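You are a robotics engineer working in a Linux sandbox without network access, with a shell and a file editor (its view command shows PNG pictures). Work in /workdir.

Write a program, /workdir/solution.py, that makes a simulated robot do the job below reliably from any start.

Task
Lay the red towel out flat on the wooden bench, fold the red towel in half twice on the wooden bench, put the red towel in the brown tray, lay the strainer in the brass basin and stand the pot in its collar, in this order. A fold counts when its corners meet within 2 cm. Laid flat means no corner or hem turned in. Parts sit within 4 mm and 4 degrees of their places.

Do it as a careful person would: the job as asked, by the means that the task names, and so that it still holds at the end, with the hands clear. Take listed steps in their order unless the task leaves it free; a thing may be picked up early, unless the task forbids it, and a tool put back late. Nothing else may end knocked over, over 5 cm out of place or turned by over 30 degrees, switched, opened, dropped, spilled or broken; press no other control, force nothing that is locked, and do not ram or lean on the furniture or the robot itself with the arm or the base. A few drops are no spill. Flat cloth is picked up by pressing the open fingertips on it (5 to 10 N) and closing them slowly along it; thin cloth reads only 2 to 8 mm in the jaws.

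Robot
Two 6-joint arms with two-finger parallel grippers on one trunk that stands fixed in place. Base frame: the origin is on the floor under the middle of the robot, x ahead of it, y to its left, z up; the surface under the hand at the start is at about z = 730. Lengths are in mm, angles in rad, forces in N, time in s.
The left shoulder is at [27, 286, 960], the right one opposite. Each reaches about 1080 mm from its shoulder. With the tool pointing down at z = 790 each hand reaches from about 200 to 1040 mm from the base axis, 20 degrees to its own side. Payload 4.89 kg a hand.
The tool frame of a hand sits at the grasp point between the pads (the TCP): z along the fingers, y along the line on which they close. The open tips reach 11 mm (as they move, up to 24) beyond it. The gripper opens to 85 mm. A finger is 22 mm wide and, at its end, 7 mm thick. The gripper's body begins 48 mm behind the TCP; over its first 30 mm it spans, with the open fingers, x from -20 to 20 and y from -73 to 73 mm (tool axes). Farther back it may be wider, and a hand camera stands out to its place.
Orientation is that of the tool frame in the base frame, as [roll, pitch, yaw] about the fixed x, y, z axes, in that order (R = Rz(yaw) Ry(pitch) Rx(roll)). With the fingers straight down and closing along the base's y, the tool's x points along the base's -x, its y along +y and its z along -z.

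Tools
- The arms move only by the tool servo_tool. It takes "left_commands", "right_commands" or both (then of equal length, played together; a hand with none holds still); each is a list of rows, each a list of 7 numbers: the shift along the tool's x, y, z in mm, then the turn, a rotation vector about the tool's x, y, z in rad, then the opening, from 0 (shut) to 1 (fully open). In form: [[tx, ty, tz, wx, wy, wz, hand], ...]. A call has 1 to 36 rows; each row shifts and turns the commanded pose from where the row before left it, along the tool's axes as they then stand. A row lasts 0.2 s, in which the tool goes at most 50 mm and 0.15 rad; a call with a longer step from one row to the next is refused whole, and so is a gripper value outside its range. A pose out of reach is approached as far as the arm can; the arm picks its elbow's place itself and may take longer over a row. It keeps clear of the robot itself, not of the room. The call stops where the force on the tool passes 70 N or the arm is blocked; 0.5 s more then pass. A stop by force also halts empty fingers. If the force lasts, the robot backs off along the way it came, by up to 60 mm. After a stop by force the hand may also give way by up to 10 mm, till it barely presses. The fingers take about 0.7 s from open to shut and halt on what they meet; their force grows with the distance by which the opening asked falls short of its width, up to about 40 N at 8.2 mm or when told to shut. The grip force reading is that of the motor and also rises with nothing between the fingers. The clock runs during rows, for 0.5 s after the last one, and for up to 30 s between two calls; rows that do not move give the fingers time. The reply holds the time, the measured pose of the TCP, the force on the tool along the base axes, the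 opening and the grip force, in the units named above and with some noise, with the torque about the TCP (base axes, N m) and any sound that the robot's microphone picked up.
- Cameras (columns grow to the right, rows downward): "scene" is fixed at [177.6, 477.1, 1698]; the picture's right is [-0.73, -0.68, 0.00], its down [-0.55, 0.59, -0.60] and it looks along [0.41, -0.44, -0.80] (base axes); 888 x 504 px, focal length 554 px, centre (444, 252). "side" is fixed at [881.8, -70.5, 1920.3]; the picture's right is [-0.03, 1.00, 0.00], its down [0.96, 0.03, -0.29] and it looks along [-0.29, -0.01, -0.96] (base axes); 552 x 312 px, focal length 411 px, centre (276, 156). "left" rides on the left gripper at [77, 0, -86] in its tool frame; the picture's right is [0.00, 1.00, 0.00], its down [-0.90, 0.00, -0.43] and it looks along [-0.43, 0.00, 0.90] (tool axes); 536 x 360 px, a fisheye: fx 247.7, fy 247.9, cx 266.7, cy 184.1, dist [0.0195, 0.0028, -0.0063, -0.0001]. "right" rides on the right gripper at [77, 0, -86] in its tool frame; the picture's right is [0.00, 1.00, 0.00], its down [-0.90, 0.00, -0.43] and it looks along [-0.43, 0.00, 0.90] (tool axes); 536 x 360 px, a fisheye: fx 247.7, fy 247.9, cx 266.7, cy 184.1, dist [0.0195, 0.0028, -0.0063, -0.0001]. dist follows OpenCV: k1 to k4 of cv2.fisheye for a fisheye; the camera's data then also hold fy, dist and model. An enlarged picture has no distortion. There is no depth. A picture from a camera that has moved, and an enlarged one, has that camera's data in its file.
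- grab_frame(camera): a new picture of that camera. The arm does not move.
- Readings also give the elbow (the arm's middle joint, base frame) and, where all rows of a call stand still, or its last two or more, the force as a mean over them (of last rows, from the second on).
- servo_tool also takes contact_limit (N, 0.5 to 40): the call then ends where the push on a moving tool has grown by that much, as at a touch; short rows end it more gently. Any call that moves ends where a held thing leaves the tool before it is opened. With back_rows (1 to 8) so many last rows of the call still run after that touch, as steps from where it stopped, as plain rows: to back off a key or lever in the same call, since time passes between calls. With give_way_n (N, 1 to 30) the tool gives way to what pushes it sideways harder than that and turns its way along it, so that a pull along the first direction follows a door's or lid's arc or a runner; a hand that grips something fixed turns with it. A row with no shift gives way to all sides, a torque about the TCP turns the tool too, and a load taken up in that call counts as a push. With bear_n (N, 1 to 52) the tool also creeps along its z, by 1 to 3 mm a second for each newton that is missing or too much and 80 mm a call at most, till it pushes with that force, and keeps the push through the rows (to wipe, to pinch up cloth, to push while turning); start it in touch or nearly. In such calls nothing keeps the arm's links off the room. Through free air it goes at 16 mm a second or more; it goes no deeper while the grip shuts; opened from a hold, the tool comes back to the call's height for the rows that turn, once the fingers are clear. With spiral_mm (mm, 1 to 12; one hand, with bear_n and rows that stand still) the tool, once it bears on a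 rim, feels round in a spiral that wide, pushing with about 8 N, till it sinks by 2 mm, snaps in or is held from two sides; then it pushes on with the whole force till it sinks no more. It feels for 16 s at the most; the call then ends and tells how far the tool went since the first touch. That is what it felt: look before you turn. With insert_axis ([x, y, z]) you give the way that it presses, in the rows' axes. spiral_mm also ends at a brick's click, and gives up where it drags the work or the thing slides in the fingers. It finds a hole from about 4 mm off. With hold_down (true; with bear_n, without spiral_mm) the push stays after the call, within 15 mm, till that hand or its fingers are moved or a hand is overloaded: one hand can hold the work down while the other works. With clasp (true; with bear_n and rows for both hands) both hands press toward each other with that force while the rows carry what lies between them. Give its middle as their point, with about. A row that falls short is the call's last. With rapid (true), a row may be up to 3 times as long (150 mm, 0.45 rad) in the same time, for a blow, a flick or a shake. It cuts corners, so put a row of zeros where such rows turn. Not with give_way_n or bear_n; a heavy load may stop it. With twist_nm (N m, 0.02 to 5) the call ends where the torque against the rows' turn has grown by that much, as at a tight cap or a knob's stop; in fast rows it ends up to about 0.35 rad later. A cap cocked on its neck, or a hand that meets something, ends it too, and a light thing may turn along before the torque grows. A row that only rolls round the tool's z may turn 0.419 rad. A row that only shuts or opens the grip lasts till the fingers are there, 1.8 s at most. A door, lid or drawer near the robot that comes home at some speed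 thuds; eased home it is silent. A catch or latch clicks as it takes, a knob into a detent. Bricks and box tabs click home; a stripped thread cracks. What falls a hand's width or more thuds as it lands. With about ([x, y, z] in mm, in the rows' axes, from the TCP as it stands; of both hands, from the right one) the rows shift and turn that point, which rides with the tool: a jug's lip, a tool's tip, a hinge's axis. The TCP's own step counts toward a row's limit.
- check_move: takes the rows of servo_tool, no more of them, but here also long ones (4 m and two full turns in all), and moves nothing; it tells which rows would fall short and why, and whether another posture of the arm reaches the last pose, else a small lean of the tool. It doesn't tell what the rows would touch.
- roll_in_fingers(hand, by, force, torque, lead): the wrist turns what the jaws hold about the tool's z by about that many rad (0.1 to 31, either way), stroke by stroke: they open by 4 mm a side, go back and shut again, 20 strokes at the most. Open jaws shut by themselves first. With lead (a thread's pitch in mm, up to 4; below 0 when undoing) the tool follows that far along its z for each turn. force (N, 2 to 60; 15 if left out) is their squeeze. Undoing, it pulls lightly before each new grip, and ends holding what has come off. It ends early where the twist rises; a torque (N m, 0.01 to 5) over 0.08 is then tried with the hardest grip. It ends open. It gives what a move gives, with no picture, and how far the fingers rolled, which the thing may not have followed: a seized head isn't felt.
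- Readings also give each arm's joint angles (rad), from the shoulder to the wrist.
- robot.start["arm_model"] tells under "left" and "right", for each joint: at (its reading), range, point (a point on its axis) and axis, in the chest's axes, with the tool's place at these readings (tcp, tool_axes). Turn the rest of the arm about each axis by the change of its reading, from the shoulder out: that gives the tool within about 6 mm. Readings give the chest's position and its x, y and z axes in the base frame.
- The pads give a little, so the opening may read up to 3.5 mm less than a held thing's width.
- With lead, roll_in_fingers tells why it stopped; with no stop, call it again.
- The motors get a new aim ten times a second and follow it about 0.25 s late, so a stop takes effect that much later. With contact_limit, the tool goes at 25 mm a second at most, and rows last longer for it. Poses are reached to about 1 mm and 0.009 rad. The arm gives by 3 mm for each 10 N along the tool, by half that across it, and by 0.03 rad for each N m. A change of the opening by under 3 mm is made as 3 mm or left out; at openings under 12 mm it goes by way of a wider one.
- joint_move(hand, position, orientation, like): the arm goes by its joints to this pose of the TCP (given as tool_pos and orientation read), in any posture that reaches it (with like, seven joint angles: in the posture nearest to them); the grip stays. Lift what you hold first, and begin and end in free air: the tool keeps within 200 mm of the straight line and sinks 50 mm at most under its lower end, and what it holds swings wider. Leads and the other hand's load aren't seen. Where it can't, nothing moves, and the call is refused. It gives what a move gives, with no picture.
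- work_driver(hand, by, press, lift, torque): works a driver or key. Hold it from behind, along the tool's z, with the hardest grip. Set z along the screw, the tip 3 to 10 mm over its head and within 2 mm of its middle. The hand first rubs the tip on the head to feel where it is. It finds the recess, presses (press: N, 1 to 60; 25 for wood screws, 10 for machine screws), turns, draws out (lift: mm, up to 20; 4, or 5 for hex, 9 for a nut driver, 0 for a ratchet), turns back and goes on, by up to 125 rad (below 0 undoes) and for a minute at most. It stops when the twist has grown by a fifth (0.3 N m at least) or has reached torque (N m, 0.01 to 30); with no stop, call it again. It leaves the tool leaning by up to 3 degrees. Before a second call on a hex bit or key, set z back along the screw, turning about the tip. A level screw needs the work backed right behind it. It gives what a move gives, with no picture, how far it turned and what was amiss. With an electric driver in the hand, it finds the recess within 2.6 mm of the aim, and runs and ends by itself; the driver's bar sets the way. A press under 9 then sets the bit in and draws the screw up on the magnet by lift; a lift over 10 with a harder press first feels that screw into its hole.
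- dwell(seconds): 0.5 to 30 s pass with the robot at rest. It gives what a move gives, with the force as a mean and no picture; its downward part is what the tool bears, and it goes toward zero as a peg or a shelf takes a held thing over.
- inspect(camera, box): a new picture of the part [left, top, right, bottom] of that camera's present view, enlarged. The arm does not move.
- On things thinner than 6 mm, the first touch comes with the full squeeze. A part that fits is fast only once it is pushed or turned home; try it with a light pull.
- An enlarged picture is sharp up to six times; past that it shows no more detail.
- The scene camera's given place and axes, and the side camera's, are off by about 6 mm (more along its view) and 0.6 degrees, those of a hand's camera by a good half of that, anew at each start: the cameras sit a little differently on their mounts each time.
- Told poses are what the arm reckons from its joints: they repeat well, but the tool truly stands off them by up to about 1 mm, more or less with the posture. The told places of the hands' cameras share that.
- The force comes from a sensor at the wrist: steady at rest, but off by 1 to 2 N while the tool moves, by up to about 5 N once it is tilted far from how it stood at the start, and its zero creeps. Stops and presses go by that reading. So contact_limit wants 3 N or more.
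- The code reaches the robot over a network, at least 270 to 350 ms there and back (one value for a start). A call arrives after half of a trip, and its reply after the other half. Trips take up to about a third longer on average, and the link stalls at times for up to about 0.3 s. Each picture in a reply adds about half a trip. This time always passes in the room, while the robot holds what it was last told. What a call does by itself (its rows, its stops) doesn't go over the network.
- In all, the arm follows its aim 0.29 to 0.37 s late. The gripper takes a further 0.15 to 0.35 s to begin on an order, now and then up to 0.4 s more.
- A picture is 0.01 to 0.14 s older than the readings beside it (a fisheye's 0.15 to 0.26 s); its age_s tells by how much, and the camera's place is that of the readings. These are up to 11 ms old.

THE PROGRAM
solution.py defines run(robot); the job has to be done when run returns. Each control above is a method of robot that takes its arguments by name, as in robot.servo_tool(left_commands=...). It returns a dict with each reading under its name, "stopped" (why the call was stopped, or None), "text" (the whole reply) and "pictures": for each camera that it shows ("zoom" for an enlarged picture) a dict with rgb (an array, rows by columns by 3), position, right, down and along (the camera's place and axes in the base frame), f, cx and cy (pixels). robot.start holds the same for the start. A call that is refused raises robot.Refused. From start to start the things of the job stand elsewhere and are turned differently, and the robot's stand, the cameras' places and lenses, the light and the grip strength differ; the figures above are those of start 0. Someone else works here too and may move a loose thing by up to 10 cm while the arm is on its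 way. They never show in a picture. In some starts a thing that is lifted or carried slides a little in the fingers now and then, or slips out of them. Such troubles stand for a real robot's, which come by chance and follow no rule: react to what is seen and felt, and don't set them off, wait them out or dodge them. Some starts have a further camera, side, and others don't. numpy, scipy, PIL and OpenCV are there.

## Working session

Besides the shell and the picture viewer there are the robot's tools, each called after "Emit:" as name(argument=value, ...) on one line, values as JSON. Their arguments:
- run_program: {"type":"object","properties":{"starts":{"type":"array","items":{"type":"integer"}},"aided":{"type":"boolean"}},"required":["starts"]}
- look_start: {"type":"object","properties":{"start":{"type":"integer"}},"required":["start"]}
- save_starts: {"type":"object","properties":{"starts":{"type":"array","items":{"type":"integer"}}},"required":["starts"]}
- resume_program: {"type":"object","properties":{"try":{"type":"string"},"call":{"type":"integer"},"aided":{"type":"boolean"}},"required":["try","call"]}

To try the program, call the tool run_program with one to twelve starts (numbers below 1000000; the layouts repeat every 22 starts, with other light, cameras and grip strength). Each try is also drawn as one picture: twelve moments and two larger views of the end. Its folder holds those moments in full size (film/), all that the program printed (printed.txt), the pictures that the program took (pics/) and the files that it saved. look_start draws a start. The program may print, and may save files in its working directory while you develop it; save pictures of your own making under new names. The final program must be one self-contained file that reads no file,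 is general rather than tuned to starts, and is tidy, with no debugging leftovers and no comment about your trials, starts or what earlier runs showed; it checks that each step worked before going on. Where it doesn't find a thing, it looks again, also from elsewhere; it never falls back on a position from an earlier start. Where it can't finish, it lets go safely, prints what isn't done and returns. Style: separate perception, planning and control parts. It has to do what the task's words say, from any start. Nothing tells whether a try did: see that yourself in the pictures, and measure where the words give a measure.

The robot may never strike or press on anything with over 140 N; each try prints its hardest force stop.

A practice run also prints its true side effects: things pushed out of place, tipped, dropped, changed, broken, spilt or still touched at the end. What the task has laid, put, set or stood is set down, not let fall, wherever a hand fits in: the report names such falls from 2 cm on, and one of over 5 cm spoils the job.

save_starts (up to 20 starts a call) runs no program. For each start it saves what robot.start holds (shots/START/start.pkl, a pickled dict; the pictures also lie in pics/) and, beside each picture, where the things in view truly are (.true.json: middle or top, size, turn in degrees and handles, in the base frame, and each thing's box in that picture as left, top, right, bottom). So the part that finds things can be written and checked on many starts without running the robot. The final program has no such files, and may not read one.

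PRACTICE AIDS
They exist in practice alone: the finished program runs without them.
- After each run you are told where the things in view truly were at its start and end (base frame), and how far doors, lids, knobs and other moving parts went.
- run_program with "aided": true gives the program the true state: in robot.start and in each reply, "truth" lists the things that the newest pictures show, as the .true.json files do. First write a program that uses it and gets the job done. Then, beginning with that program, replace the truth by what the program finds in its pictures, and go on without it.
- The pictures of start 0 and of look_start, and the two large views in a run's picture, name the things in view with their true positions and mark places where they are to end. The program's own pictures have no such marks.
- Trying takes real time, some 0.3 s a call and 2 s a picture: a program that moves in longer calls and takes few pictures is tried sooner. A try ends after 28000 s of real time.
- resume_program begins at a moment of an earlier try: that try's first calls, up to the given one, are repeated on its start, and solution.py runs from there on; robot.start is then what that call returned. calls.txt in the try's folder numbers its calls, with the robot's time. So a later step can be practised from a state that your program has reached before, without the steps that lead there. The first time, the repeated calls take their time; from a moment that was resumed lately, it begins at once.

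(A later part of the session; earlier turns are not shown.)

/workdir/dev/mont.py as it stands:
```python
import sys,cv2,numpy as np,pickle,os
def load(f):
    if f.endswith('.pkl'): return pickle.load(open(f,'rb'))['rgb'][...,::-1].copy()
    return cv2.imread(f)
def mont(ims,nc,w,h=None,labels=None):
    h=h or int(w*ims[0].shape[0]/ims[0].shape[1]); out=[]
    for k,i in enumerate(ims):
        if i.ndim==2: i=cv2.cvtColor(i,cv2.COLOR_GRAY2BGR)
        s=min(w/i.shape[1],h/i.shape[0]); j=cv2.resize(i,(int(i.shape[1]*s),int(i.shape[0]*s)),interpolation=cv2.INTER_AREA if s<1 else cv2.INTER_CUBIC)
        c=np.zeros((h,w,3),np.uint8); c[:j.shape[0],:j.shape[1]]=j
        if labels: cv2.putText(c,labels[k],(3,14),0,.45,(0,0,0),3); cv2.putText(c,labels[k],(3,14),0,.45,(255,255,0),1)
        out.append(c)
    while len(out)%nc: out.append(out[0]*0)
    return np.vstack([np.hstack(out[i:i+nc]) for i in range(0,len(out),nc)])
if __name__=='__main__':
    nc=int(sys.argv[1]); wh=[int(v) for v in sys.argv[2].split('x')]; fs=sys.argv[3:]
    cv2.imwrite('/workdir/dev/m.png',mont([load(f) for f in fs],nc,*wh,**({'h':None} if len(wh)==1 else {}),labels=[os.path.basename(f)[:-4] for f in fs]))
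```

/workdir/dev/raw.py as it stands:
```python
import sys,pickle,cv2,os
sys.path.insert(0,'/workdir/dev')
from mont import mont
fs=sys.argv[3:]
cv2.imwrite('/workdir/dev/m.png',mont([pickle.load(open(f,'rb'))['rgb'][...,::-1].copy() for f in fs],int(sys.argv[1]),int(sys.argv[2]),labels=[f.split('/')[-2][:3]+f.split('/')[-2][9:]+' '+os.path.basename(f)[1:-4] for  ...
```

```bash
cd /workdir; grep RES runs/128_*/log.txt; cat dev/e82.py; wc -l src/*
```

```text
runs/128_start262/log.txt:RES roll [[4, 4, 15], [-4, -16, 25]] 2.9
runs/128_start274/log.txt:RES hold [[46, 8, 9], [12, -24, 38]] 2.5
runs/128_start274/log.txt:RES early [[46, 4, 4], [16, -28, 37]] 2.5
runs/128_start274/log.txt:RES swing [[40, 11, 9], [22, -32, 37]] 2.5
runs/128_start274/log.txt:RES roll [[12, 3, 10], [22, -31, 40]] 2.5
runs/128_start274/log.txt:RES drag [[-1, -11, -7], [-1, 1, -1]] [[-31, -3], [-2, 18]]
runs/128_start274/log.txt:RES Nhold [[34, 8, 18], [46, -29, 18]] 2.9
runs/128_start274/log.txt:RES Nearly [[32, 6, 20], [48, -30, 21]] 2.9
runs/128_start274/log.txt:RES exit [[20, 3, 15], [45, -27, 27]] 19.4
runs/128_start277/log.txt:RES early [[28, -13, 5], [2, -2, 21]] 2.4
runs/128_start277/log.txt:RES swing [[23, -7, 6], [3, -1, 24]] 2.4
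runs/128_start277/log.txt:RES roll [[5, -4, 13], [-3, -6, 29]] 2.4
runs/128_start277/log.txt:RES hold [[25, -7, 5], [4, 0, 22]] 2.4
runs/128_start277/log.txt:RES drag [[-2, -4, -5], [0, -2, -3]] [[-28, -1], [-30, -9]]
runs/128_start277/log.txt:RES Nearly [[-2, -9, 14], [-8, -5, 28]] 2.9
runs/128_start277/log.txt:RES Nhold [[2, -8, 14], [-6, -8, 33]] 2.9
runs/128_start277/log.txt:RES exit [[3, 2, 8], [2, 8, 13]] 20.4
runs/128_start283/log.txt:RES swing [[6, 0, 13], [10, -10, 40]] 2.8
runs/128_start283/log.txt:RES roll [[12, 4, 9], [10, -10, 41]] 2.8
runs/128_start283/log.txt:RES hold [[9, -3, 11], [13, -11, 40]] 2.8
runs/128_start283/log.txt:RES early [[8, -3, 11], [11, -10, 39]] 2.8
runs/128_start283/log.txt:RES drag [[-5, -4, -4], [-6, 3, 9]] [[-32, -8], [-26, -14]]
runs/128_start283/log.txt:RES Nhold [[10, 1, 26], [16, 0, 34]] 3.5
runs/128_start283/log.txt:RES Nearly [[12, 6, 25], [16, 0, 36]] 3.5
runs/128_start283/log.txt:RES exit [[6, 6, 2], [16, 6, 19]] 19.5
runs/128_start286/log.txt:RES roll [[0, 8, 16], [-2, -18, 34]] 2.6
runs/128_start286/log.txt:RES hold [[10, 12, 12], [0, -16, 30]] 2.6
runs/128_start286/log.txt:RES early [[2, 6, 14], [6, -22, 39]] 2.6
runs/128_start286/log.txt:RES swing [[24, 14, 15], [0, -22, 36]] 2.6
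runs/128_start286/log.txt:RES drag [[0, 2, 0], [-4, 1, 5]] [[-30, -6], [-28, -13]]
runs/128_start286/log.txt:RES Nearly [[-3, 0, 20], [0, -14, 39]] 2.6
runs/128_start286/log.txt:RES Nhold [[-3, 0, 20], [-3, -12, 39]] 2.6
runs/128_start286/log.txt:RES exit [[1, 2, 21], [15, -12, 44]] 19.5
runs/128_start287/log.txt:RES swing [[1, -24, 29], [-2, -92, 38]] 1.5
runs/128_start287/log.txt:RES roll [[0, -24, 31], [18, -176, 7]] 1.9
runs/128_start287/log.txt:RES hold [[2, -24, 29], [22, -178, 9]] 1.9
runs/128_start287/log.txt:RES early [[3, -24, 33], [32, -178, 9]] 1.9
runs/128_start287/log.txt:RES drag [[0, 0, 0], [0, 0, 0]] [[-29, 8], [20, 146]]
runs/128_start287/log.txt:RES Nhold [[-21, -374, 11], [28, -236, 34]] 0.0
runs/128_start287/log.txt:RES Nearly [[-21, -374, 11], [28, -236, 34]] 0.0
runs/128_start287/log.txt:RES exit [[-21, -374, 11], [28, -236, 34]] 20.1
runs/128_start288/log.txt:RES early [[26, 16, 8], [6, -18, 8]] 2.4
runs/128_start288/log.txt:RES swing [[11, 4, 12], [-3, -16, 22]] 2.4
runs/128_start288/log.txt:RES roll [[8, 0, 12], [0, -18, 19]] 2.4
runs/128_start288/log.txt:RES hold [[12, 4, 11], [-3, -16, 22]] 2.4
runs/128_start288/log.txt:RES drag [[0, -3, -4], [0, 2, -3]] [[-34, -5], [-30, 0]]
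runs/128_start288/log.txt:RES Nearly [[2, -4, 14], [-2, -24, 25]] 2.4
runs/128_start288/log.txt:RES Nhold [[2, -2, 16], [-2, -21, 26]] 2.4
runs/128_start288/log.txt:RES exit [[4, -2, 15], [6, -12, 25]] 20.4
runs/128_start289/log.txt:RES swing [[26, -2, 35], [38, -24, 49]] 2.3
runs/128_start289/log.txt:RES roll [[28, -4, 39], [36, -22, 52]] 2.3
runs/128_start289/log.txt:RES hold [[35, 0, 41], [41, -16, 53]] 2.3
runs/128_start289/log.txt:RES early [[37, -2, 41], [33, -6, 49]] 2.3
runs/128_start289/log.txt:RES drag [[-9, 5, 12], [-14, 14, 10]] [[-20, -14], [-30, -9]]
runs/128_start289/log.txt:RES Nhold [[34, 4, 30], [24, 1, 32]] 2.3
runs/128_start289/log.txt:RES Nearly [[36, 4, 33], [26, 2, 32]] 2.3
runs/128_start289/log.txt:RES exit [[25, 14, 2], [21, 8, 6]] 20.5
_step = TowelWork.step
def _limited(self):
    if SPY.state['time'] > 330 and not self.folds: raise RuntimeError('time')
    self.turns = 4
    return _step(self)
TowelWork.step = _limited
TowelWork.corner_faults = lambda s, t: np.zeros((2, 4))
EARLY = ([.19, .81], [.95, -.95]); HOLD = ([.19, .5, .8, 1], [.95, 0, -.15, -.6]); LAG = ([.35, 1], [.95, -.6]); SWING = ([.1, .5, .62, .8, 1], [.95, -.6, 0, -.1, -.6])
def _fold(self, strip):
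    arms, eyes = self.arms, self.eyes
    plan = SecondFold(strip, self.scene.tray); hand, way = plan.hand, plan.way; out = -perp(way)
    SPY.say('== e82'); arms.go({'left': eye_pose(plan.middle + [0, 50], 360, -2.7, 0.9, 0.4)}, *plan.taking())
    def arc(held, end, leans, aside, bulge, roll):
        goal, poses = end.but(xy=end.xy + aside * out - 3 * way), []
        for share in np.linspace(0.05, 1, 20):
            pose = held.toward(goal, 0.3 - 0.3 * np.cos(np.pi * share) + 0.4 * share)
            poses.append(pose.but(lean=np.interp(share, *leans) * way).shifted(np.sin(np.pi * share) * np.array([*bulge * out, 135])).tipped(-roll * share * out))
        return poses
    def rel(): 
        K = corners(); return (K[mv] - [*K[st, :2].mean(0), 730]).round().astype(int).tolist()
    pic(hand, None, 'held'); K = corners(); o = np.argsort(K[:, 1]); mv, st = o[:2], o[2:]; mv = mv[np.argsort(-K[mv, 2])]
    def show(name):
        pic(hand, None, 'r' + name); SPY.say('RES', name, rel(), arms.opening(hand)); SPY.tag = 'l' + name; eyes.close_up('left', circle(plan.middle + [0, 30], 125))
    held, end = plan.held, plan.end
    first = [('hold', HOLD, 30, 22, 0), ('early', EARLY, 30, 22, 0), ('swing', SWING, 30, 22, 0), ('roll', HOLD, 25, 22, .4)]
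    k = int(abs(K[0, 0])) % 4; first = first[k:] + first[:k]
    second = [('Nearly', EARLY, 40, 22, 0), ('Nhold', HOLD, 40, 22, 0)][::1 if k % 2 else -1]
    for n, (name, *args) in enumerate(first + second):
        if n == len(first):
            g = plan.grip; near = RimGrip(g.tray, g.x - 17, g.under - 13)
            arms.go({hand: g.held}, Leg({hand: g.jaws(g.under + 5, 27, 24.0)}, rows=4)); pic(hand, None, 'open'); K0 = corners()
            arms.go(Leg({hand: near.jaws(g.under + 5, 27, 24.0)}, step=4), Leg({hand: near.held}, rows=6), Leg({hand: near.held}, rows=4)); pic(hand, None, 'slid')
            SPY.say('RES drag', (corners() - K0)[mv].round().astype(int).tolist(), (corners()[mv, :2] - near.held.xy).round().astype(int).tolist())
            end = end.but(xy=end.xy + near.held.xy - held.xy); held = near.held
        A = arc(held, end, *args)
        arms.go(*({hand: p} for p in A), Leg({hand: end.but(lean=A[-1].lean @ way * way)}, step=8), {hand: end}); show(name)
        if n < 5: arms.go(*({hand: p} for p in arc(held, end, EARLY, 0, 0, 0)[-2::-1]))
    opened = end.but(xy=end.xy - 5 * way, h=end.h + 5, gap=20.0); gone = opened.but(xy=opened.xy - 48 * out + 14 * way).spun(-0.22)
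    arms.go(Leg({hand: opened}, rows=4), Leg({hand: gone}, step=6), {hand: gone.backed(70)}); show('exit')
    raise RuntimeError('done')
TowelWork.fold_again = _fold
  122 src/10_geometry.py
  105 src/20_maps.py
   68 src/21_bench.py
  245 src/22_towel.py
  168 src/24_brass.py
   99 src/30_reach.py
  330 src/32_cloth.py
   84 src/34_stack.py
  110 src/40_control.py
   32 src/42_eyes.py
   55 src/44_scene.py
  226 src/50_towel.py
  175 src/60_brass.py
   21 src/70_run.py
 1840 total
```

```bash
cd /workdir; cat src/32_cloth.py src/34_stack.py
```

```text
# ---------------------------------------------------------------------------
# Planning: the towel
# ---------------------------------------------------------------------------

TRAIL = 0.6
DIAGONAL = 425.0
ROOM = 55.0
STEPS = 60
TWO_PLIES = 1.85


@dataclass
class Leg:
    """A straight move of one or both hands, in rows of at most step mm, and no fewer than rows."""
    goals: dict
    step: float = 44.0
    rows: int = 1


def alter(poses, **changes):
    return {hand: pose.but(**changes) for hand, pose in poses.items()}


@dataclass(frozen=True)
class Pinch:
    """One finger stands on the cloth, bite mm inward of xy; the other sweeps the edge up to it.
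    A small bite stands a corner up between the fingers; a large one doubles it over and creases it."""
    xy: np.ndarray
    inward: np.ndarray
    bite: float = 34.0
    yaw: float = 0.0

    def turned(self, near):
        return replace(self, yaw=yaw_for(self.inward, near))

    def open(self, h):
        gap = self.bite + 15
        return Pose(self.xy + self.inward * (self.bite - gap / 2), h, self.yaw, gap=gap)

    def shut(self, h):
        return Pose(self.xy + self.inward * self.bite, h, self.yaw, gap=0.0)


def letting_go(poses):
    """Open the hands a little, without a leaning one's lower finger going down, and draw them back."""
    poses = {hand: pose.but(gap=24.0, h=pose.h + 10 * abs(pose.axes()[2, 1])) for hand, pose in poses.items()}
    return [Leg(poses, rows=3), Leg({hand: pose.backed(70) for hand, pose in poses.items()})]


def work_spot(bench, tray, parts):
    """Where both hands reach the open towel, well to the left of everything else."""
    taken = max(tray.xy[1] + tray.SIZE[1] / 2, *(part.xy[1] + part.radius + 55 for part in parts))
    return np.array([max(bench.low[0] + 230, 580), min(max(taken + 295, 40), bench.high[1] - 255)])


def too_far_for_both(ends):
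    return min(too_far('left', a.xy) + too_far('right', b.xy) for a, b in permutations(ends))


def best_hem(towel, tips):
    """The two tips most likely to be the ends of one hem, a long one if possible, or None."""
    ends = far_ends(tips)
    axis = ends[1].xy - ends[0].xy
    scores = {}
    for tip, other in permutations(tips, 2):
        a, b = tip.xy, other.xy
        if not 250 < dist(a, b) < 435 or too_far_for_both((tip, other)):
            continue
        band = np.linspace(a, b, 100)[:, None] + np.outer(np.arange(-25, 26, 2), perp(unit(b - a)))
        weave = towel.follows_weave(band, b - a)
        aside = abs((a - b) @ perp(unit(axis)))
        beside_diagonal = (np.linalg.norm(axis) > DIAGONAL and other in ends and aside > 125
                           and min(dist(a, end.xy) for end in ends) > 200)
        if beside_diagonal or (tip.cornerness > 0.35 and weave > 0.3):
            scores[tip, other] = (tip.cornerness + 0.7 * other.cornerness + 0.5 * weave + 0.5 * beside_diagonal
                                  - abs(dist(a, b) - LONG) / 300)
    return max(scores, key=scores.get, default=None)


def far_ends(tips):
    return max(combinations(tips, 2), key=lambda pair: dist(pair[0].xy, pair[1].xy))


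def fetching(towel, scene):
    """A pinch on the towel's face, as far as can be from the tray's rim and from the brass parts."""
    places = towel.view.xy[towel.view.morph(towel.mask, cv2.MORPH_ERODE, 15)]
    room = np.min([abs(scene.tray.clearance(places)), *(part.clearance(places) for part in scene.parts.values())], 0)
    return Pinch(places[np.argmax(np.minimum(room, 70) - places[:, 0] / 100)] - [12, 0], direction(0.0), 42.0).turned(-0.5)


def trail_path(hand, spot):
    """Hang the towel from one hand, away from the tray, and draw it out along the bench; its tail is then a corner."""
    start, end = (spot + [[80, -225], [-70, 245]])[::SIDE[hand]]
    way = unit(end - start)
    top = Pose(start, 520, 0.0, (0.0, -SIDE[hand]), 0.0)
    return [Leg({hand: top}), Leg({hand: top}, rows=2), Leg({hand: top.but(xy=start + 80 * way, h=440)}, step=30),
            Leg({hand: top.but(xy=end, h=12, lean=-TRAIL * way)}, step=35)]


class Spread:
    """Hang the towel between both hands before the bench, and draw it up over the edge, which wipes it smooth."""

    def __init__(self, pinches, spot, middle):
        self.spot = spot
        turned_over = perp(unit(2 * middle - pinches[0].xy - pinches[1].xy))

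        def cost(pair):
            left, right = (pinch.xy for pinch in pair)
            return (right - left) @ (0.2 * turned_over + [0, 1]) + 20 * (too_far('left', left) + too_far('right', right))

        given = dict(zip(HANDS, min(permutations(pinches), key=cost)))
        turn = wrap(np.pi / 2 - heading(given['left'].xy - given['right'].xy))
        self.pinches, self.hanging, self.landing = {}, {}, {}
        for hand, pinch in given.items():
            link = unit(given[OTHER[hand]].xy - pinch.xy)
            twist = turn + wrap(heading(facing(perp(link), pinch.inward)) - heading(pinch.inward))
            slant = -SIDE[hand] * np.clip(np.arcsin(pinch.inward @ link), 0, 1.0)
            yaw, xy = yaw_for(pinch.inward), spot + [120, 170 * SIDE[hand]]
            taking, self.hanging[hand], self.landing[hand] = untwisted(hand, [
                Pose(pinch.xy, 0.0, yaw), Pose(xy - [350, 0], 330, yaw + twist, (0.0, 0.8 * slant), 0.0),
                Pose(xy, 0.0, yaw + twist - slant, -TRAIL * direction(-slant), 0.0)])
            self.pinches[hand] = replace(pinch, yaw=taking.yaw)

    def both(self, poses, x, h, span, aside=0.0):
        return {hand: self.clear(pose.but(xy=np.array([x, self.spot[1] + aside + SIDE[hand] * span / 2]), h=h))
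                for hand, pose in poses.items()}

    def clear(self, pose):
        """The pose, set as upright as keeps the hand's camera off the things to the right of the work spot."""
        while pose.camera()[1] < self.spot[1] - 285 and pose.camera()[2] < BENCH_Z + 90:
            pose = pose.but(lean=0.95 * pose.lean)
        return pose

    def raised(self):
        span = dist(*(pinch.shut(0).xy for pinch in self.pinches.values()))
        return Leg(self.both(self.hanging, self.spot[0] - 60, 340, max(span - 30, 200)))

    def stretched(self):
        return Leg(self.both(self.hanging, self.spot[0] - 60, 340, 525), step=4)

    def laying(self, span, edge):
        drop = np.clip(LONG * SHORT / (span + 55) - 30, 260, 385)
        end = max(self.spot[0] + drop / 2 - 15, edge + drop + 50)

        def at(x, h, lean, aside=0.0):
            return self.both({hand: pose.tipped((-lean, 0.0)) for hand, pose in self.hanging.items()}, x, h, span, aside)

        before_edge = partial(at, edge - 45, lean=0.3, aside=min(0, beside_shoulder(edge - 45) - span / 2 - self.spot[1]))
        return [Leg(at(self.spot[0] - 100, drop + 30, 0.0)), Leg(before_edge(drop + 30), step=35),
                Leg(before_edge(drop + 30), rows=2), Leg(before_edge(75)), Leg(at(edge - 15, 61, 0.4), step=20),
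                Leg(at(edge + 40, 35, TRAIL), step=21), Leg(at(end - 30, 28, TRAIL), step=30),
                Leg(self.both(self.landing, end, 10, span), step=20)]


@dataclass
class Stroke:
    """One finger stands on the cloth, inside mm inward of xy; the other slides outward as the hand opens.
    This sweeps out a flap that lies on top, and smooths a crease. rise is the slope by which it goes more lightly."""
    xy: np.ndarray
    outward: np.ndarray
    inside: float = 55.0
    rise: float = 0.0
    LENGTH = 76.0

    def ends(self):
        return self.xy + np.outer([-self.inside, self.LENGTH - self.inside], self.outward)

    def legs(self, hand):
        yaw = yaw_for(self.outward, easy_yaw(hand, self.xy))

        def at(gap, h):
            half = gap / 2 + 7
            lean = max(0.35 / half + half / 4000, self.rise)
            return {hand: Pose(self.xy + self.outward * (gap / 2 - self.inside), h + half * lean, yaw, self.outward * lean, gap)}

        return [Leg(at(0, 45), rows=4), Leg(at(0, 12)), Leg(at(0, -1), step=6),
                *(Leg(at(gap, -1)) for gap in np.linspace(14, self.LENGTH, 10)), Leg(at(self.LENGTH, -1)), Leg(at(self.LENGTH, 45))]


def hem_to_turn(sheet, scene):
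    """Pinches at the ends of the hem by which an open towel is best laid down anew."""
    corners = list(map(sheet.flap_at, sheet.CORNERS))

    def cost(k):
        ends = corners[k - 1], corners[k]
        hindered = too_far_for_both(ends) + sum(max(0, ROOM - scene.room(end.xy)) for end in ends)
        return sum(3 * max(end.depth, 10) + end.xy[0] / 100 for end in ends) + 45 * (k % 2 == 0) + 20 * hindered

    best = min(range(4), key=cost)
    return [Pinch(end.xy, unit(unit(np.sign(sheet.axes @ (sheet.towel.middle - end.xy)) @ sheet.axes) - 0.3 * end.outward))
            for end in (corners[best - 1], corners[best])]


@dataclass(frozen=True)
class Ridge:
    """Both fingers draw the cloth in alike, so that it rises to a ridge at xy."""
    xy: np.ndarray
    yaw: float

    def open(self, h):
        return Pose(self.xy, h, self.yaw, gap=38.0)

    def shut(self, h):
        return Pose(self.xy, h, self.yaw, gap=0.0)


class FirstFold:
    """Lift the towel by the ends of its long middle line, let the halves hang together before the bench and draw
    them up over its edge. The strip's right end stays on the tray's corner, where a finger can get under it."""
    ALONG = direction(np.pi / 2 - 0.06)
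    WAY = -perp(ALONG)

    def __init__(self, towel, bench, tray):
        right, left = middle_line(towel, 0)
        along = unit(left - right)
        self.pinches = {hand: Ridge(xy - 18 * SIDE[hand] * along, yaw_for(perp(along), -0.5 * SIDE[hand]))
                        for hand, xy in zip(HANDS, (left, right))}
        on_tray = tray.place([4, 126])
        self.ends = {'right': on_tray, 'left': on_tray + (dist(left, right) - 36) * self.ALONG}
        self.middle = on_tray + 180 * self.ALONG - 55 * self.WAY
        self.edge = on_tray[0] - bench.low[0]

    def before_end(self, by, h, lean=TRAIL):
        return {hand: Pose(self.ends[hand] - by * self.WAY, h + (hand == 'right') * Tray.RIM,
                           yaw_for(self.WAY, pinch.yaw), -lean * self.WAY, 0.0) for hand, pinch in self.pinches.items()}

    def before_edge(self, h, lean):
        x = self.ends['right'][0] - self.edge - 30
        return {hand: pose.but(xy=np.array([x, pose.xy[1]]), h=h) for hand, pose in self.before_end(0, 0, lean).items()}

    def legs(self):
        return [Leg({hand: pinch.shut(175) for hand, pinch in self.pinches.items()}, step=20),
                Leg(self.before_edge(180, 0.3), step=25), Leg(self.before_edge(180, 0.3), rows=3),
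                Leg(self.before_edge(75, 0.3), step=25)]

    def laid(self):
        return [Leg(self.before_end(self.edge - 40, 35), step=15), Leg(self.before_end(20, 20), step=18),
                Leg(self.before_end(0, 12), step=10)]


class RimGrip:
    """A hand that leans out of the tray toward its left rim, to take flat what overhangs there as far as x, y."""
    LEAN, LOW = 0.95, Tray.FLOOR + 8

    def __init__(self, tray, x, y):
        self.tray, self.x, self.under = tray, x, min(y + 13, 132)
        self.held = self.jaws(self.under + 6, 28, 0.0)

    def jaws(self, y, h, gap=36.0, lean=LEAN):
        """The hand, placed by the tip of its lower pad."""
        xy = self.tray.place([self.x, y + gap / 2 * np.cos(lean)])
        return Pose(xy, h + gap / 2 * np.sin(lean), self.tray.yaw, lean * self.tray.axes()[1], gap)

    def ready(self, hand):
        return Leg({hand: self.jaws(75, self.LOW)}, step=8)

    def taking(self, hand):
        return [Leg({hand: self.jaws(self.under, self.LOW)}, step=10), Leg({hand: self.jaws(self.under + 3, 21)}, step=4),
                Leg({hand: self.held}, rows=6), Leg({hand: self.held}, rows=4)]


class SecondFold:
    """Take the strip's raised end flat between the fingers, by its corners, and lay these on the other two."""

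    def __init__(self, strip, tray):
        across, along = strip.axes()
        right, left = strip.ends(tray.place([-59, 130]), along)
        right = strip.view.raised(right, Tray.RIM)
        self.grip = RimGrip(tray, -79, tray.local(right)[1])
        self.held, self.way = self.grip.held, unit(along - 0.013 * across)
        self.possible = 95 < tray.local(right)[1] < 127 and 5 < (strip.middle - self.held.xy) @ across < 55
        travel = (left + right - 2 * self.held.xy) @ self.way
        self.end = Pose(self.held.xy + travel * self.way, 22, yaw_for(self.way), -RimGrip.LEAN * self.way, 0.0)
        self.middle = strip.middle + 100 * self.way
        self.hand = min(HANDS, key=lambda hand: max(stretch(hand, pose) for pose in (self.held, self.end)))

    def taking(self):
        over = self.grip.jaws(75, 50)
        return [Leg({self.hand: over.shifted([70, 0, 50])}), Leg({self.hand: over}), Leg({self.hand: self.grip.jaws(75, 24)}, step=15),
                self.grip.ready(self.hand), *self.grip.taking(self.hand)]

    def turning(self):
        """An arc that keeps toward the crease, so that the loose side does not flop; the last bit draws it out smooth."""
        creaseward = -perp(self.way)
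        aside, legs = self.end.but(xy=self.end.xy + 30 * creaseward - 3 * self.way), []
        for share in np.linspace(0.05, 1, 20):
            pose = self.held.toward(aside, 0.3 - 0.3 * np.cos(np.pi * share) + 0.4 * share)
            lean = RimGrip.LEAN * np.clip(1.6 - 3.2 * share, -1, 1) * self.way
            bulge = np.sin(np.pi * share) * np.array([*22 * creaseward, 135])
            legs.append(Leg({self.hand: pose.but(lean=lean).shifted(bulge)}))
        return [*legs, Leg({self.hand: self.end}, step=8)]

    def leaving(self):
        """Open the hand and swing it out past the corners: its lower finger lays out one that has curled under."""
        opened = self.end.but(xy=self.end.xy - 8 * self.way, h=self.end.h + 5, gap=20.0)
        out = opened.but(xy=opened.xy + 65 * perp(self.way)).spun(-0.3)
        return [Leg({self.hand: opened}, rows=5), Leg({self.hand: out}, step=6), Leg({self.hand: out.backed(70)})]


class Stowing:
    """A pinch on the spine holds the upper plies alone. So the left fingertips keep the plies together while the
    spine is brought onto the rim; there all of it is taken flat and drawn into the tray."""
    LEAN = 0.7

    def __init__(self, packet, tray):
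        across, way = packet.axes()
        spine, tail = packet.ends(packet.middle - 5 * across, way)
        self.pinch, self.grip = Pinch(spine, way, 34.0).turned(0.0), RimGrip(tray, -5, 111)
        self.raised = self.pinch.shut(14).but(lean=self.LEAN * way)
        self.pressing = Pose(tail - 42 * way, 4.0, self.pinch.yaw, -self.LEAN * way, 0.0)

    def behind(self, y, h=35):
        """The left hand on the tail, when the pinched place is at this y of the tray and this high."""
        back = np.sqrt(dist(self.raised.xy, self.pressing.xy) ** 2 - h ** 2)
        return {'left': self.grip.jaws(y + back, self.pressing.h, 0.0, -self.LEAN)}

    def onto_rim(self):
        jaws = self.grip.jaws
        return [Leg({'right': self.raised, 'left': self.pressing.backed(120)}),
                Leg({'left': self.pressing.but(h=30)}, step=30), Leg({'left': self.pressing}, step=6),
                *(Leg({'right': jaws(y, h, 0.0), **self.behind(y, h)}, step) for y, h, step in ((215, 56, 15), (120, 54, 15), (110, 32, 8))),
                Leg({'right': jaws(110, 32)}, rows=5), Leg({'right': jaws(85, 24)}, step=5), self.grip.ready('right'),
                Leg(self.behind(150), step=6), *self.grip.taking('right'),
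                Leg(alter(self.behind(150), h=60))]

    def into_tray(self):
        return [Leg({'right': self.grip.jaws(y, h, 0.0, lean)}, step)
                for y, h, lean, step in ((80, 36, RimGrip.LEAN, 15), (-10, 36, 0.6, 15), (-70, 36, 0.4, 15), (-88, 15, 0.4, 10))]


# ---------------------------------------------------------------------------
# Planning: the brass parts
# ---------------------------------------------------------------------------

def place_of(part, basin):
    strainer = STRAINER.seated_in(basin)
    return strainer if part.name == strainer.name else part.seated_in(strainer)


def in_line(part, others, yaw):
    """By how many mm the other parts reach into a slanting view of this one."""
    line = part.xy + np.outer([-90, 90], direction(yaw))
    return sum(max(0, part.radius + 10 - other.clearance(line).min()) for other in others)


def side_views(part, others, bench):
    """Two poses of the right hand that see the part at a slant, clearly and about square to each other."""
    middle = part.on_axis(part.height / 2)
    slant = 0.75 + (middle[2] - BENCH_Z) / 350
    poses = [eye_pose(middle[:2], 290 * np.cos(slant), yaw, slant, slant - 0.45).shifted([0, 0, middle[2] - BENCH_Z])
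             for yaw in np.arange(-2.2, 0.9, 0.2)]

    def cost(pair):
        unfit = sum(abs(overreach('right', pose)) + (pose.yaw > 0.1 and pose.camera()[1] < bench.low[1] + 200)
                    for pose in pair)
        return 1000 * unfit + sum(in_line(part, others, pose.yaw) for pose in pair) + 60 * np.cos(pair[0].yaw - pair[1].yaw) ** 2

    return min(combinations(poses, 2), key=cost)


def grip_pose(part, others):
    """The open fingers round the part's top, along its axis."""
    yaw = min(np.arange(-1.8, 0.9, 0.2), key=lambda yaw: in_line(part, others, yaw) + 5 * abs(yaw + 0.4))
    x, y, z = part.on_axis(part.grip)
    return Pose(np.array([x, y]), z - BENCH_Z, yaw, part.lean, 80.0)


def carried(part, start, end):
    """Where a held part is once the hand has gone from start to end."""
    turn = end.axes() @ start.axes().T
    return replace(part, foot=end.tcp() + turn @ (part.foot - start.tcp()),
                   lean=start.with_axes(turn @ swing(part.lean) @ TOOL_DOWN).lean)


def pose_to_set(part, pose, goal):
    """The pose in which the hand that now holds the part would hold it like goal."""
    turned = pose.tipped(np.subtract(goal.lean, part.lean))
    return turned.shifted(goal.foot - carried(part, pose, turned).foot)


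def round_about(pose):
    """The pose, then those close round it, for a part that stops on the rim of its place."""
    ways = direction(np.pi / 3 * np.array([0, 3, 1, 4, 2, 5]))
    return [pose, *(pose.shifted(pose.axes()[:, :2] @ (3.5 * way)) for way in ways)]


def way_round(start, goal, radius, others):
    """Places by way of which a load of this radius passes the other parts."""
    line, places = np.linspace(start, goal, 30)[3:-3], []
    for other in others:
        nearest = line[np.argmin(other.clearance(line))]
        lacking = radius + 22 - other.clearance(nearest)
        if lacking > 0:
            places.append(nearest + lacking * unit(nearest - other.xy))
    return places


def righting(pot):
    """The grip across the lip of a pot that lies on its side, then the poses that turn it upright in the air."""
    x, y, z = pot.on_axis(pot.height)
    footward, tilt = unit(pot.lean), np.hypot(*pot.lean)
    plans = []
    for angle, flip, turn in product((0.9, 1.15), (-np.pi, 0, np.pi), np.arange(-3, 3.1, 0.5)):
        grip = Pose(np.array([x, y]), z - BENCH_Z, heading(footward) + flip, (tilt - angle) * footward, 80.0).backed(-17)
        poses = [pose_to_set(pot, grip, pot.put(at_height(pot.xy, 66), share * pot.lean)) for share in (1, 0.7, 0.35, 0)]
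        plans.append([grip, *poses, poses[-1].spun(turn)])

    def cost(poses):
        unfit = sum(abs(overreach('right', pose)) + (abs(wrist_roll('right', pose)) > 2.85) for pose in poses)
        return 10 * unfit + 0.2 * abs(poses[-1].yaw - poses[-2].yaw) + np.hypot(*poses[-1].lean)

    return min(plans, key=cost)
```

```bash
cd /workdir; cat src/50_towel.py src/70_run.py
```

```text
# ---------------------------------------------------------------------------
# The job: the towel
# ---------------------------------------------------------------------------

class TowelWork:
    """folds: how many folds the towel has; rounds: how often folding was begun; turns: how often a smoothed towel was
    not flat; spreads: tries to open it since it last hung from one hand; misses: grips in a row that caught nothing."""

    def __init__(self, arms, eyes, scene):
        self.arms, self.eyes, self.scene, self.bench = arms, eyes, scene, scene.bench
        self.spot = self.last_held = self.last_seen = work_spot(scene.bench, scene.tray, scene.parts.values())
        self.parked = {'left': Pose(self.spot + [-60, 470], 250), 'right': Pose(self.bench.low + [280, 200], 280)}
        self.folds = self.rounds = self.turns = self.spreads = self.misses = 0
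        self.calibrated = False

    def hand_for(self, xy):
        border = max(self.spot[1] - 250, -70 - 0.35 * xy[0])
        return 'right' if stretch('left', Pose(xy, 0.0)) > 770 or xy[1] < border else 'left'

    def look_at(self, xy, yaw=0.0, aside=0.0, hand=None):
        hand = hand or ('left' if xy[1] > self.spot[1] - 200 else 'right')
        self.arms.go({**self.parked, hand: eye_pose(xy + [0, aside], 500 - abs(aside) / 3, yaw)})
        return find_towel(self.eyes.close_up(hand, circle(xy, 330)), self.bench, self.scene.tray)

    def look(self):
        towel = self.look_at(self.last_seen) or self.look_at(self.scene.find_towel().middle)
        for yaw in (0.0, np.pi / 2, -np.pi / 2):
            if towel and not towel.whole:
                towel = self.look_at((towel.outline.min(0) + towel.outline.max(0)) / 2, yaw)
        if not towel:
            raise Trouble('the towel is not in sight')
        return towel

    def calibrate(self, towel):
        """Seen from one place with the hand turned half round, the towel shifts by twice the camera's error."""
        first, second = (self.look_at(towel.middle, yaw, hand='left') for yaw in (-np.pi / 2, np.pi / 2))
        if first and second and first.whole and second.whole:
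            self.eyes.shift('left', (first.middle - second.middle) / 2)
            self.calibrated = True

    def let_go(self, hands):
        self.arms.go(*letting_go(self.arms.poses(hands)))

    def set_down(self, hands):
        """Bring what these hands hold up to the work spot."""
        poses = self.arms.poses(hands)
        shift = self.spot - np.mean([pose.xy for pose in poses.values()], 0)
        raised = {hand: pose.but(xy=pose.xy + 0.25 * shift, h=max(pose.h, 280), gap=0.0) for hand, pose in poses.items()}
        over = {hand: pose.but(xy=pose.xy + 0.75 * shift, lean=(0.0, 0.0)) for hand, pose in raised.items()}
        self.last_seen = self.spot
        self.arms.go({**self.parked, **raised}, over, alter(over, h=35))

    def recover(self):
        arms = self.arms
        arms.settle()
        holding = [hand for hand in HANDS if arms.pose(hand).h > 20 and 0.6 < arms.opening(hand) < 15]
        empty = [hand for hand in HANDS if hand not in holding and (arms.pose(hand).h < 60 or arms.opening(hand) < 15)]
        for action, hands in ((self.let_go, empty), (self.set_down, holding), (self.let_go, holding)):
            with suppress(Trouble):
                if hands:
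                    action(hands)

    def take(self, pinches):
        arms = self.arms
        above = {hand: pinch.open(110) for hand, pinch in pinches.items()}
        arms.go({**self.parked, **above})
        down = arms.press(above, min(12 + 5 * self.misses, 24))
        arms.go(down, Leg({hand: pinch.shut(down[hand].h) for hand, pinch in pinches.items()}, rows=10),
                {hand: pinch.shut(down[hand].h + 9) for hand, pinch in pinches.items()})
        self.check_grip(*pinches)

    def check_grip(self, *hands):
        if not all(0.6 < self.arms.opening(hand) < 14 for hand in hands):
            self.misses += 1
            raise Trouble('the cloth was not caught')
        self.misses = 0

    def trail(self, pinch, lift):
        hand = self.hand_for(pinch.xy)
        self.take({hand: pinch})
        self.arms.go({hand: pinch.shut(lift)}, *trail_path(hand, np.minimum(self.spot, self.bench.high - 310)))
        self.last_held, self.last_seen, self.spreads = self.arms.pose(hand).xy, self.spot, 0
        self.let_go([hand])

    def span(self):
        return dist(*(pose.xy for pose in self.arms.poses().values()))

    def spread(self, towel, pinches, slack):
        """Lay the towel down from these two pinches; with slack between them, draw it taut first."""
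        arms, plan = self.arms, Spread(pinches, self.spot, towel.middle)
        self.take(plan.pinches)
        arms.go(alter(arms.poses(), h=90))
        if slack:
            arms.go(plan.raised())
            arms.go(plan.stretched(), contact_limit=4)
            self.check_grip(*HANDS)
        arms.go(*plan.laying(self.span() + (-10 if slack else 12), self.bench.low[0]))
        self.last_held, self.last_seen = self.spot + [150, 0], self.spot
        self.let_go(HANDS)

    def unfold(self, towel):
        tips = [tip for tip in towel.tips if self.scene.room(tip.xy) > 45 and not too_far(self.hand_for(tip.xy), tip.xy)]
        if len(tips) < 2 or self.misses > 2:
            self.scene.find_parts(BASIN, STRAINER, POT)
            return self.trail(fetching(towel, self.scene), 430)
        pinches = {tip: Pinch(tip.xy, tip.inward, 42.0 if self.misses or tip.cornerness < 0.35 else 34.0) for tip in tips}
        hem, ends = best_hem(towel, tips), far_ends(tips)
        if self.spreads < 3 and (hem or dist(ends[0].xy, ends[1].xy) > DIAGONAL):
            self.spreads += 1
            return self.spread(towel, [pinches[tip] for tip in hem or ends], slack=True)
        tip = max(tips, key=lambda tip: dist(tip.xy, self.last_held) + 150 * max(0, tip.cornerness - 0.15))
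        return self.trail(pinches[tip].turned(0.0), 120)

    def stroke(self, strokes):
        """Make those of the strokes for which there is room."""
        strokes = [stroke for stroke in strokes if self.scene.clearance(stroke.ends()).min() > 35]
        for hand in HANDS:
            legs = [leg for stroke in strokes if self.hand_for(stroke.xy) == hand for leg in stroke.legs(hand)]
            if legs:
                self.arms.go({**self.parked, **alter(legs[0].goals, h=100)}, *legs)

    def smooth(self, strokes):
        self.stroke(strokes)
        sheet = read_sheet(self.look())
        if not sheet:
            raise Trouble('the towel lies open no more')
        return sheet

    def sweep(self, sheet):
        """Sweep out the flaps on top for as long as that helps."""
        for margin in (18, 26, 18, 26):
            before, flaps = sheet, sorted(sheet.flaps_on_top()[:6], key=lambda flap: flap.xy[0])
            if flaps and sheet.worst < 50:
                sheet = self.smooth([Stroke(flap.xy, flap.outward, max(flap.depth, 22) + margin) for flap in flaps])
            if before.missing - sheet.missing <= 0.3 * sum(flap.depth for flap in flaps):
                break
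        return sheet

    def corner_faults(self, towel):
        """How high each corner stands and how far it is drawn in, by a close-up from the left and one from the right."""
        juts = []
        for aside in (180, -180):
            self.arms.go({**self.parked, 'left': eye_pose(towel.middle + [0, aside], 420)})
            juts.append([corner_jut(self.eyes.close_up('left', circle(corner - 50 * outward, 80)),
                                    self.bench, self.scene.tray, corner, outward)
                         for corner, outward in zip(towel.corners(), towel.diagonals())])
        return np.diff(juts, axis=0)[0] / towel.diagonals()[:, 1] * 420 / 360, -np.mean(juts, 0)

    def flatten(self, sheet):
        """Smooth the open towel. Returns it as it then lies, and whether that is flat and in place for folding."""
        sheet, leeway = self.sweep(sheet), min(self.turns, 5)
        if sheet.worst > 24 or abs(sheet.axes[1][1]) < 0.95 or dist(sheet.towel.middle, self.spot) > 70:
            return sheet, False
        sheet = self.smooth(list(map(Stroke, sheet.towel.corners(), sheet.towel.diagonals())))
        flat = sheet.worst < 10 + leeway and all(np.max(self.corner_faults(sheet.towel), 1) < 9 + leeway)
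        self.turns = 0 if flat else self.turns + 1
        return sheet, flat

    def fold_once(self, towel):
        self.scene.find_tray()
        plan = FirstFold(towel, self.bench, self.scene.tray)
        self.take(plan.pinches)
        self.arms.go(*plan.legs(), *plan.laid())
        self.folds, self.rounds, self.last_seen = 1, self.rounds + 1, plan.middle
        self.let_go(HANDS)

    def fold_again(self, strip):
        plan, self.folds = SecondFold(strip, self.scene.tray), 0
        if not plan.possible:
            raise Trouble('the end of the strip does not lie on the rim')
        self.arms.go({OTHER[plan.hand]: self.parked[OTHER[plan.hand]]}, *plan.taking())
        self.arms.go(*plan.turning())
        both_plies, self.last_seen = self.arms.holds(plan.hand, TWO_PLIES - self.leeway() / 8), plan.middle
        self.arms.go(*plan.leaving())
        if both_plies and is_folded(packet := self.look(), 2, self.leeway()):
            self.folds = 2
            self.stroke([Stroke(packet.corners()[1], packet.diagonals()[1], 58, rise=0.025)])

    def leeway(self):
        """By how many mm more a fold may be off, after earlier ones were undone."""
        return min(1.5 * (self.rounds - 1), 6)

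    def stow(self, packet):
        plan = Stowing(packet, self.scene.find_tray())
        self.take({'right': plan.pinch})
        self.arms.go(*plan.onto_rim())
        self.check_grip('right')
        self.arms.go({'left': self.parked['left']}, *plan.into_tray())
        self.last_seen = self.scene.tray.xy
        self.let_go(['right'])
        self.scene.find_tray()

    def step(self):
        """Look at the towel and do the next thing that it needs. Returns whether it lies folded in the tray."""
        if not self.calibrated:
            self.calibrate(self.look())
        towel = self.look()
        clearance = self.scene.tray.clearance(towel.outline)
        if self.folds and not is_folded(towel, self.folds, self.leeway() + 6 * (clearance.min() < 0)):
            self.folds = 0
        if self.folds == 2:
            if clearance.max() < 0:
                return True
            if clearance.min() > 40:
                self.stow(towel)
            else:
                self.folds = 0
        elif self.folds:
            self.fold_again(towel)
        elif sheet := read_sheet(towel):
            sheet, flat = self.flatten(sheet)
            if flat:
                self.fold_once(sheet.towel)
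            else:
                self.spread(sheet.towel, hem_to_turn(sheet, self.scene), slack=False)
        else:
            self.unfold(towel)
        return False

    def do(self):
        for _ in range(STEPS):
            if retry(8, self.step, self.recover):
                return
        raise Trouble('the towel would not go as it should')


# ---------------------------------------------------------------------------
# The job as a whole
# ---------------------------------------------------------------------------

def run(robot):
    arms = Arms(robot)
    eyes = Eyes(robot, arms)
    scene = Scene(arms, eyes)
    brass = BrassWork(arms, eyes, scene)
    steps = [('finding the things', partial(retry, 3, scene.survey, arms.withdraw)),
             ('folding the towel and putting it in the tray', lambda: TowelWork(arms, eyes, scene).do()),
             ('laying the strainer in the basin', partial(brass.stack, STRAINER)),
             ('standing the pot in its collar', partial(brass.stack, POT))]
    for done, (_, step) in enumerate(steps):
        try:
            step()
        except Trouble as trouble:
            print(f'Stopped: {trouble}. Not done: ' + '; '.join(name for name, _ in steps[done:]) + '.')
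            break
    with suppress(Trouble):
        arms.withdraw()
```

```bash
cd /workdir; W=500 dev/s.sh runs/128_* 2>&1 | cut -c1-520; ls runs/128_start274 | head -50; cat dev/s.sh; cat dev/moved.py; python3 dev/raw.py 4 380 $(ls runs/128_start{262,274,277,283,286,288,289}/p*_lroll.pkl)
```

```text
128_start258 tt {trail (left SLIP} RtttttSSkS end t=334
128_start262 ttSSkkc
  t=218 flat z [1,15,7,16] h [0,0,0,0] in [0,0,0,0] f1 R [-3,-2,13] L [5,-6,17] True,[152,421],0.521,0.004  {fold_again a pose was out of reach} R f1 R [-1,0,6] L [4,7,17] False,[272,151],0.278,0.17 S {spread MISS} R end t=332
128_start274 ttS {spread (left SLIP} RSSkkkSkc
  t=326 flat z [12,15,1,3] h [0,0,0,0] in [0,0,0,0] f1 R [-8,-2,28] L [3,-5,3] True,[153,426],0.53,0.005  end t=483
128_start277 ttSkc
  t=171 flat z [2,1,1,1] h [0,0,0,0] in [0,0,0,0] f1 R [2,2,3] L [-2,2,2] True,[150,421],0.522,0.002  end t=332
128_start283 tttttSSkkc
  t=302 flat z [15,14,8,1] h [0,0,0,0] in [0,0,0,0] f1 R [7,6,19] L [1,6,4] True,[153,422],0.521,0.006  end t=464
128_start285 ttttS {spread MISS} RtSSkS end t=334
128_start286 tSkkc
  t=163 flat z [3,17,1,4] h [0,0,0,0] in [0,0,0,0] f1 R [-3,-1,14] L [2,-5,4] True,[162,428],0.533,0.007  end t=324
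128_start287 ttSkSkkc
  t=224 flat z [1,7,6,11] h [0,0,0,0] in [0,0,0,0] f1 R [0,6,3] L [-1,-1,17] True,[151,415],0.513,0.003  end t=384
128_start288 tSSSkSkkc
  t=278 flat z [1,8,1,14] h [0,0,0,0] in [0,0,0,0] f1 R [-6,-1,12] L [5,-7,12] True,[152,417],0.512,0.005  end t=439
128_start289 tSSSkkc
  t=242 flat z [1,1,1,1] h [0,0,0,0] in [0,0,0,0] f1 R [-3,7,0] L [2,8,0] True,[154,418],0.512,0.02  end t=399
128_start290 tSSSS {spread (right SLIP} RtSSS end t=341
128_start291 tSSS {spread MISS} RtS {spread a pose was out of reach} RttS {spread a pose was out of reach} RS end t=356
calls.txt
film
film.png
log.txt
p001_find_bench.pkl
p002_find_parts.pkl
p003_find_tray.pkl
p004_find_tray.pkl
p005_find_tray.pkl
p006_find_tray.pkl
p007_calibrate.pkl
p008_calibrate.pkl
p009_calibrate.pkl
p010_trail.pkl
p011_trail.pkl
p012_recover.pkl
p013_spread.pkl
p014_spread.pkl
p015_stroke.pkl
p016_stroke.pkl
p017_stroke.pkl
p018_spread.pkl
p019_stroke.pkl
p020_find_tray.pkl
p021_find_tray.pkl
p022_held.pkl
p023_rhold.pkl
p024_lhold.pkl
p025_rearly.pkl
p026_learly.pkl
p027_rswing.pkl
p028_lswing.pkl
p029_rroll.pkl
p030_lroll.pkl
p031_open.pkl
p032_slid.pkl
p033_rNhold.pkl
p034_lNhold.pkl
p035_rNearly.pkl
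p036_lNearly.pkl
p037_rexit.pkl
p038_lexit.pkl
pics
printed.txt
solution.py
#!/bin/bash
cd /workdir; python3 dev/st.py "$@" | sed -e 's/stopped in row [0-9]* //g; s/the held thing left the tool[^}]*/SLIP/g; s/the cloth was not caught/MISS/g; s/the force on the tool passed[^}]*/FORCE/g; s/ hand)://g; s/{try_to_stack ([^}]*}//g' | cut -c1-${W:-400}
import sys,glob,pickle,numpy as np
for d in sys.argv[1:]:
    last={}
    for f in sorted(glob.glob(d+'/p*.pkl')):
        T=pickle.load(open(f,'rb'))['truth']
        for n in ('brass basin','brass strainer','brass water pot','brown tray','reed mat'):
            if n in T:
                c=np.array(T[n]['centre'])
                if n in last and np.linalg.norm(c-last[n])>2.5: print(f[5:],n,last[n],c,T[n].get('tilt'))
                last[n]=c
```

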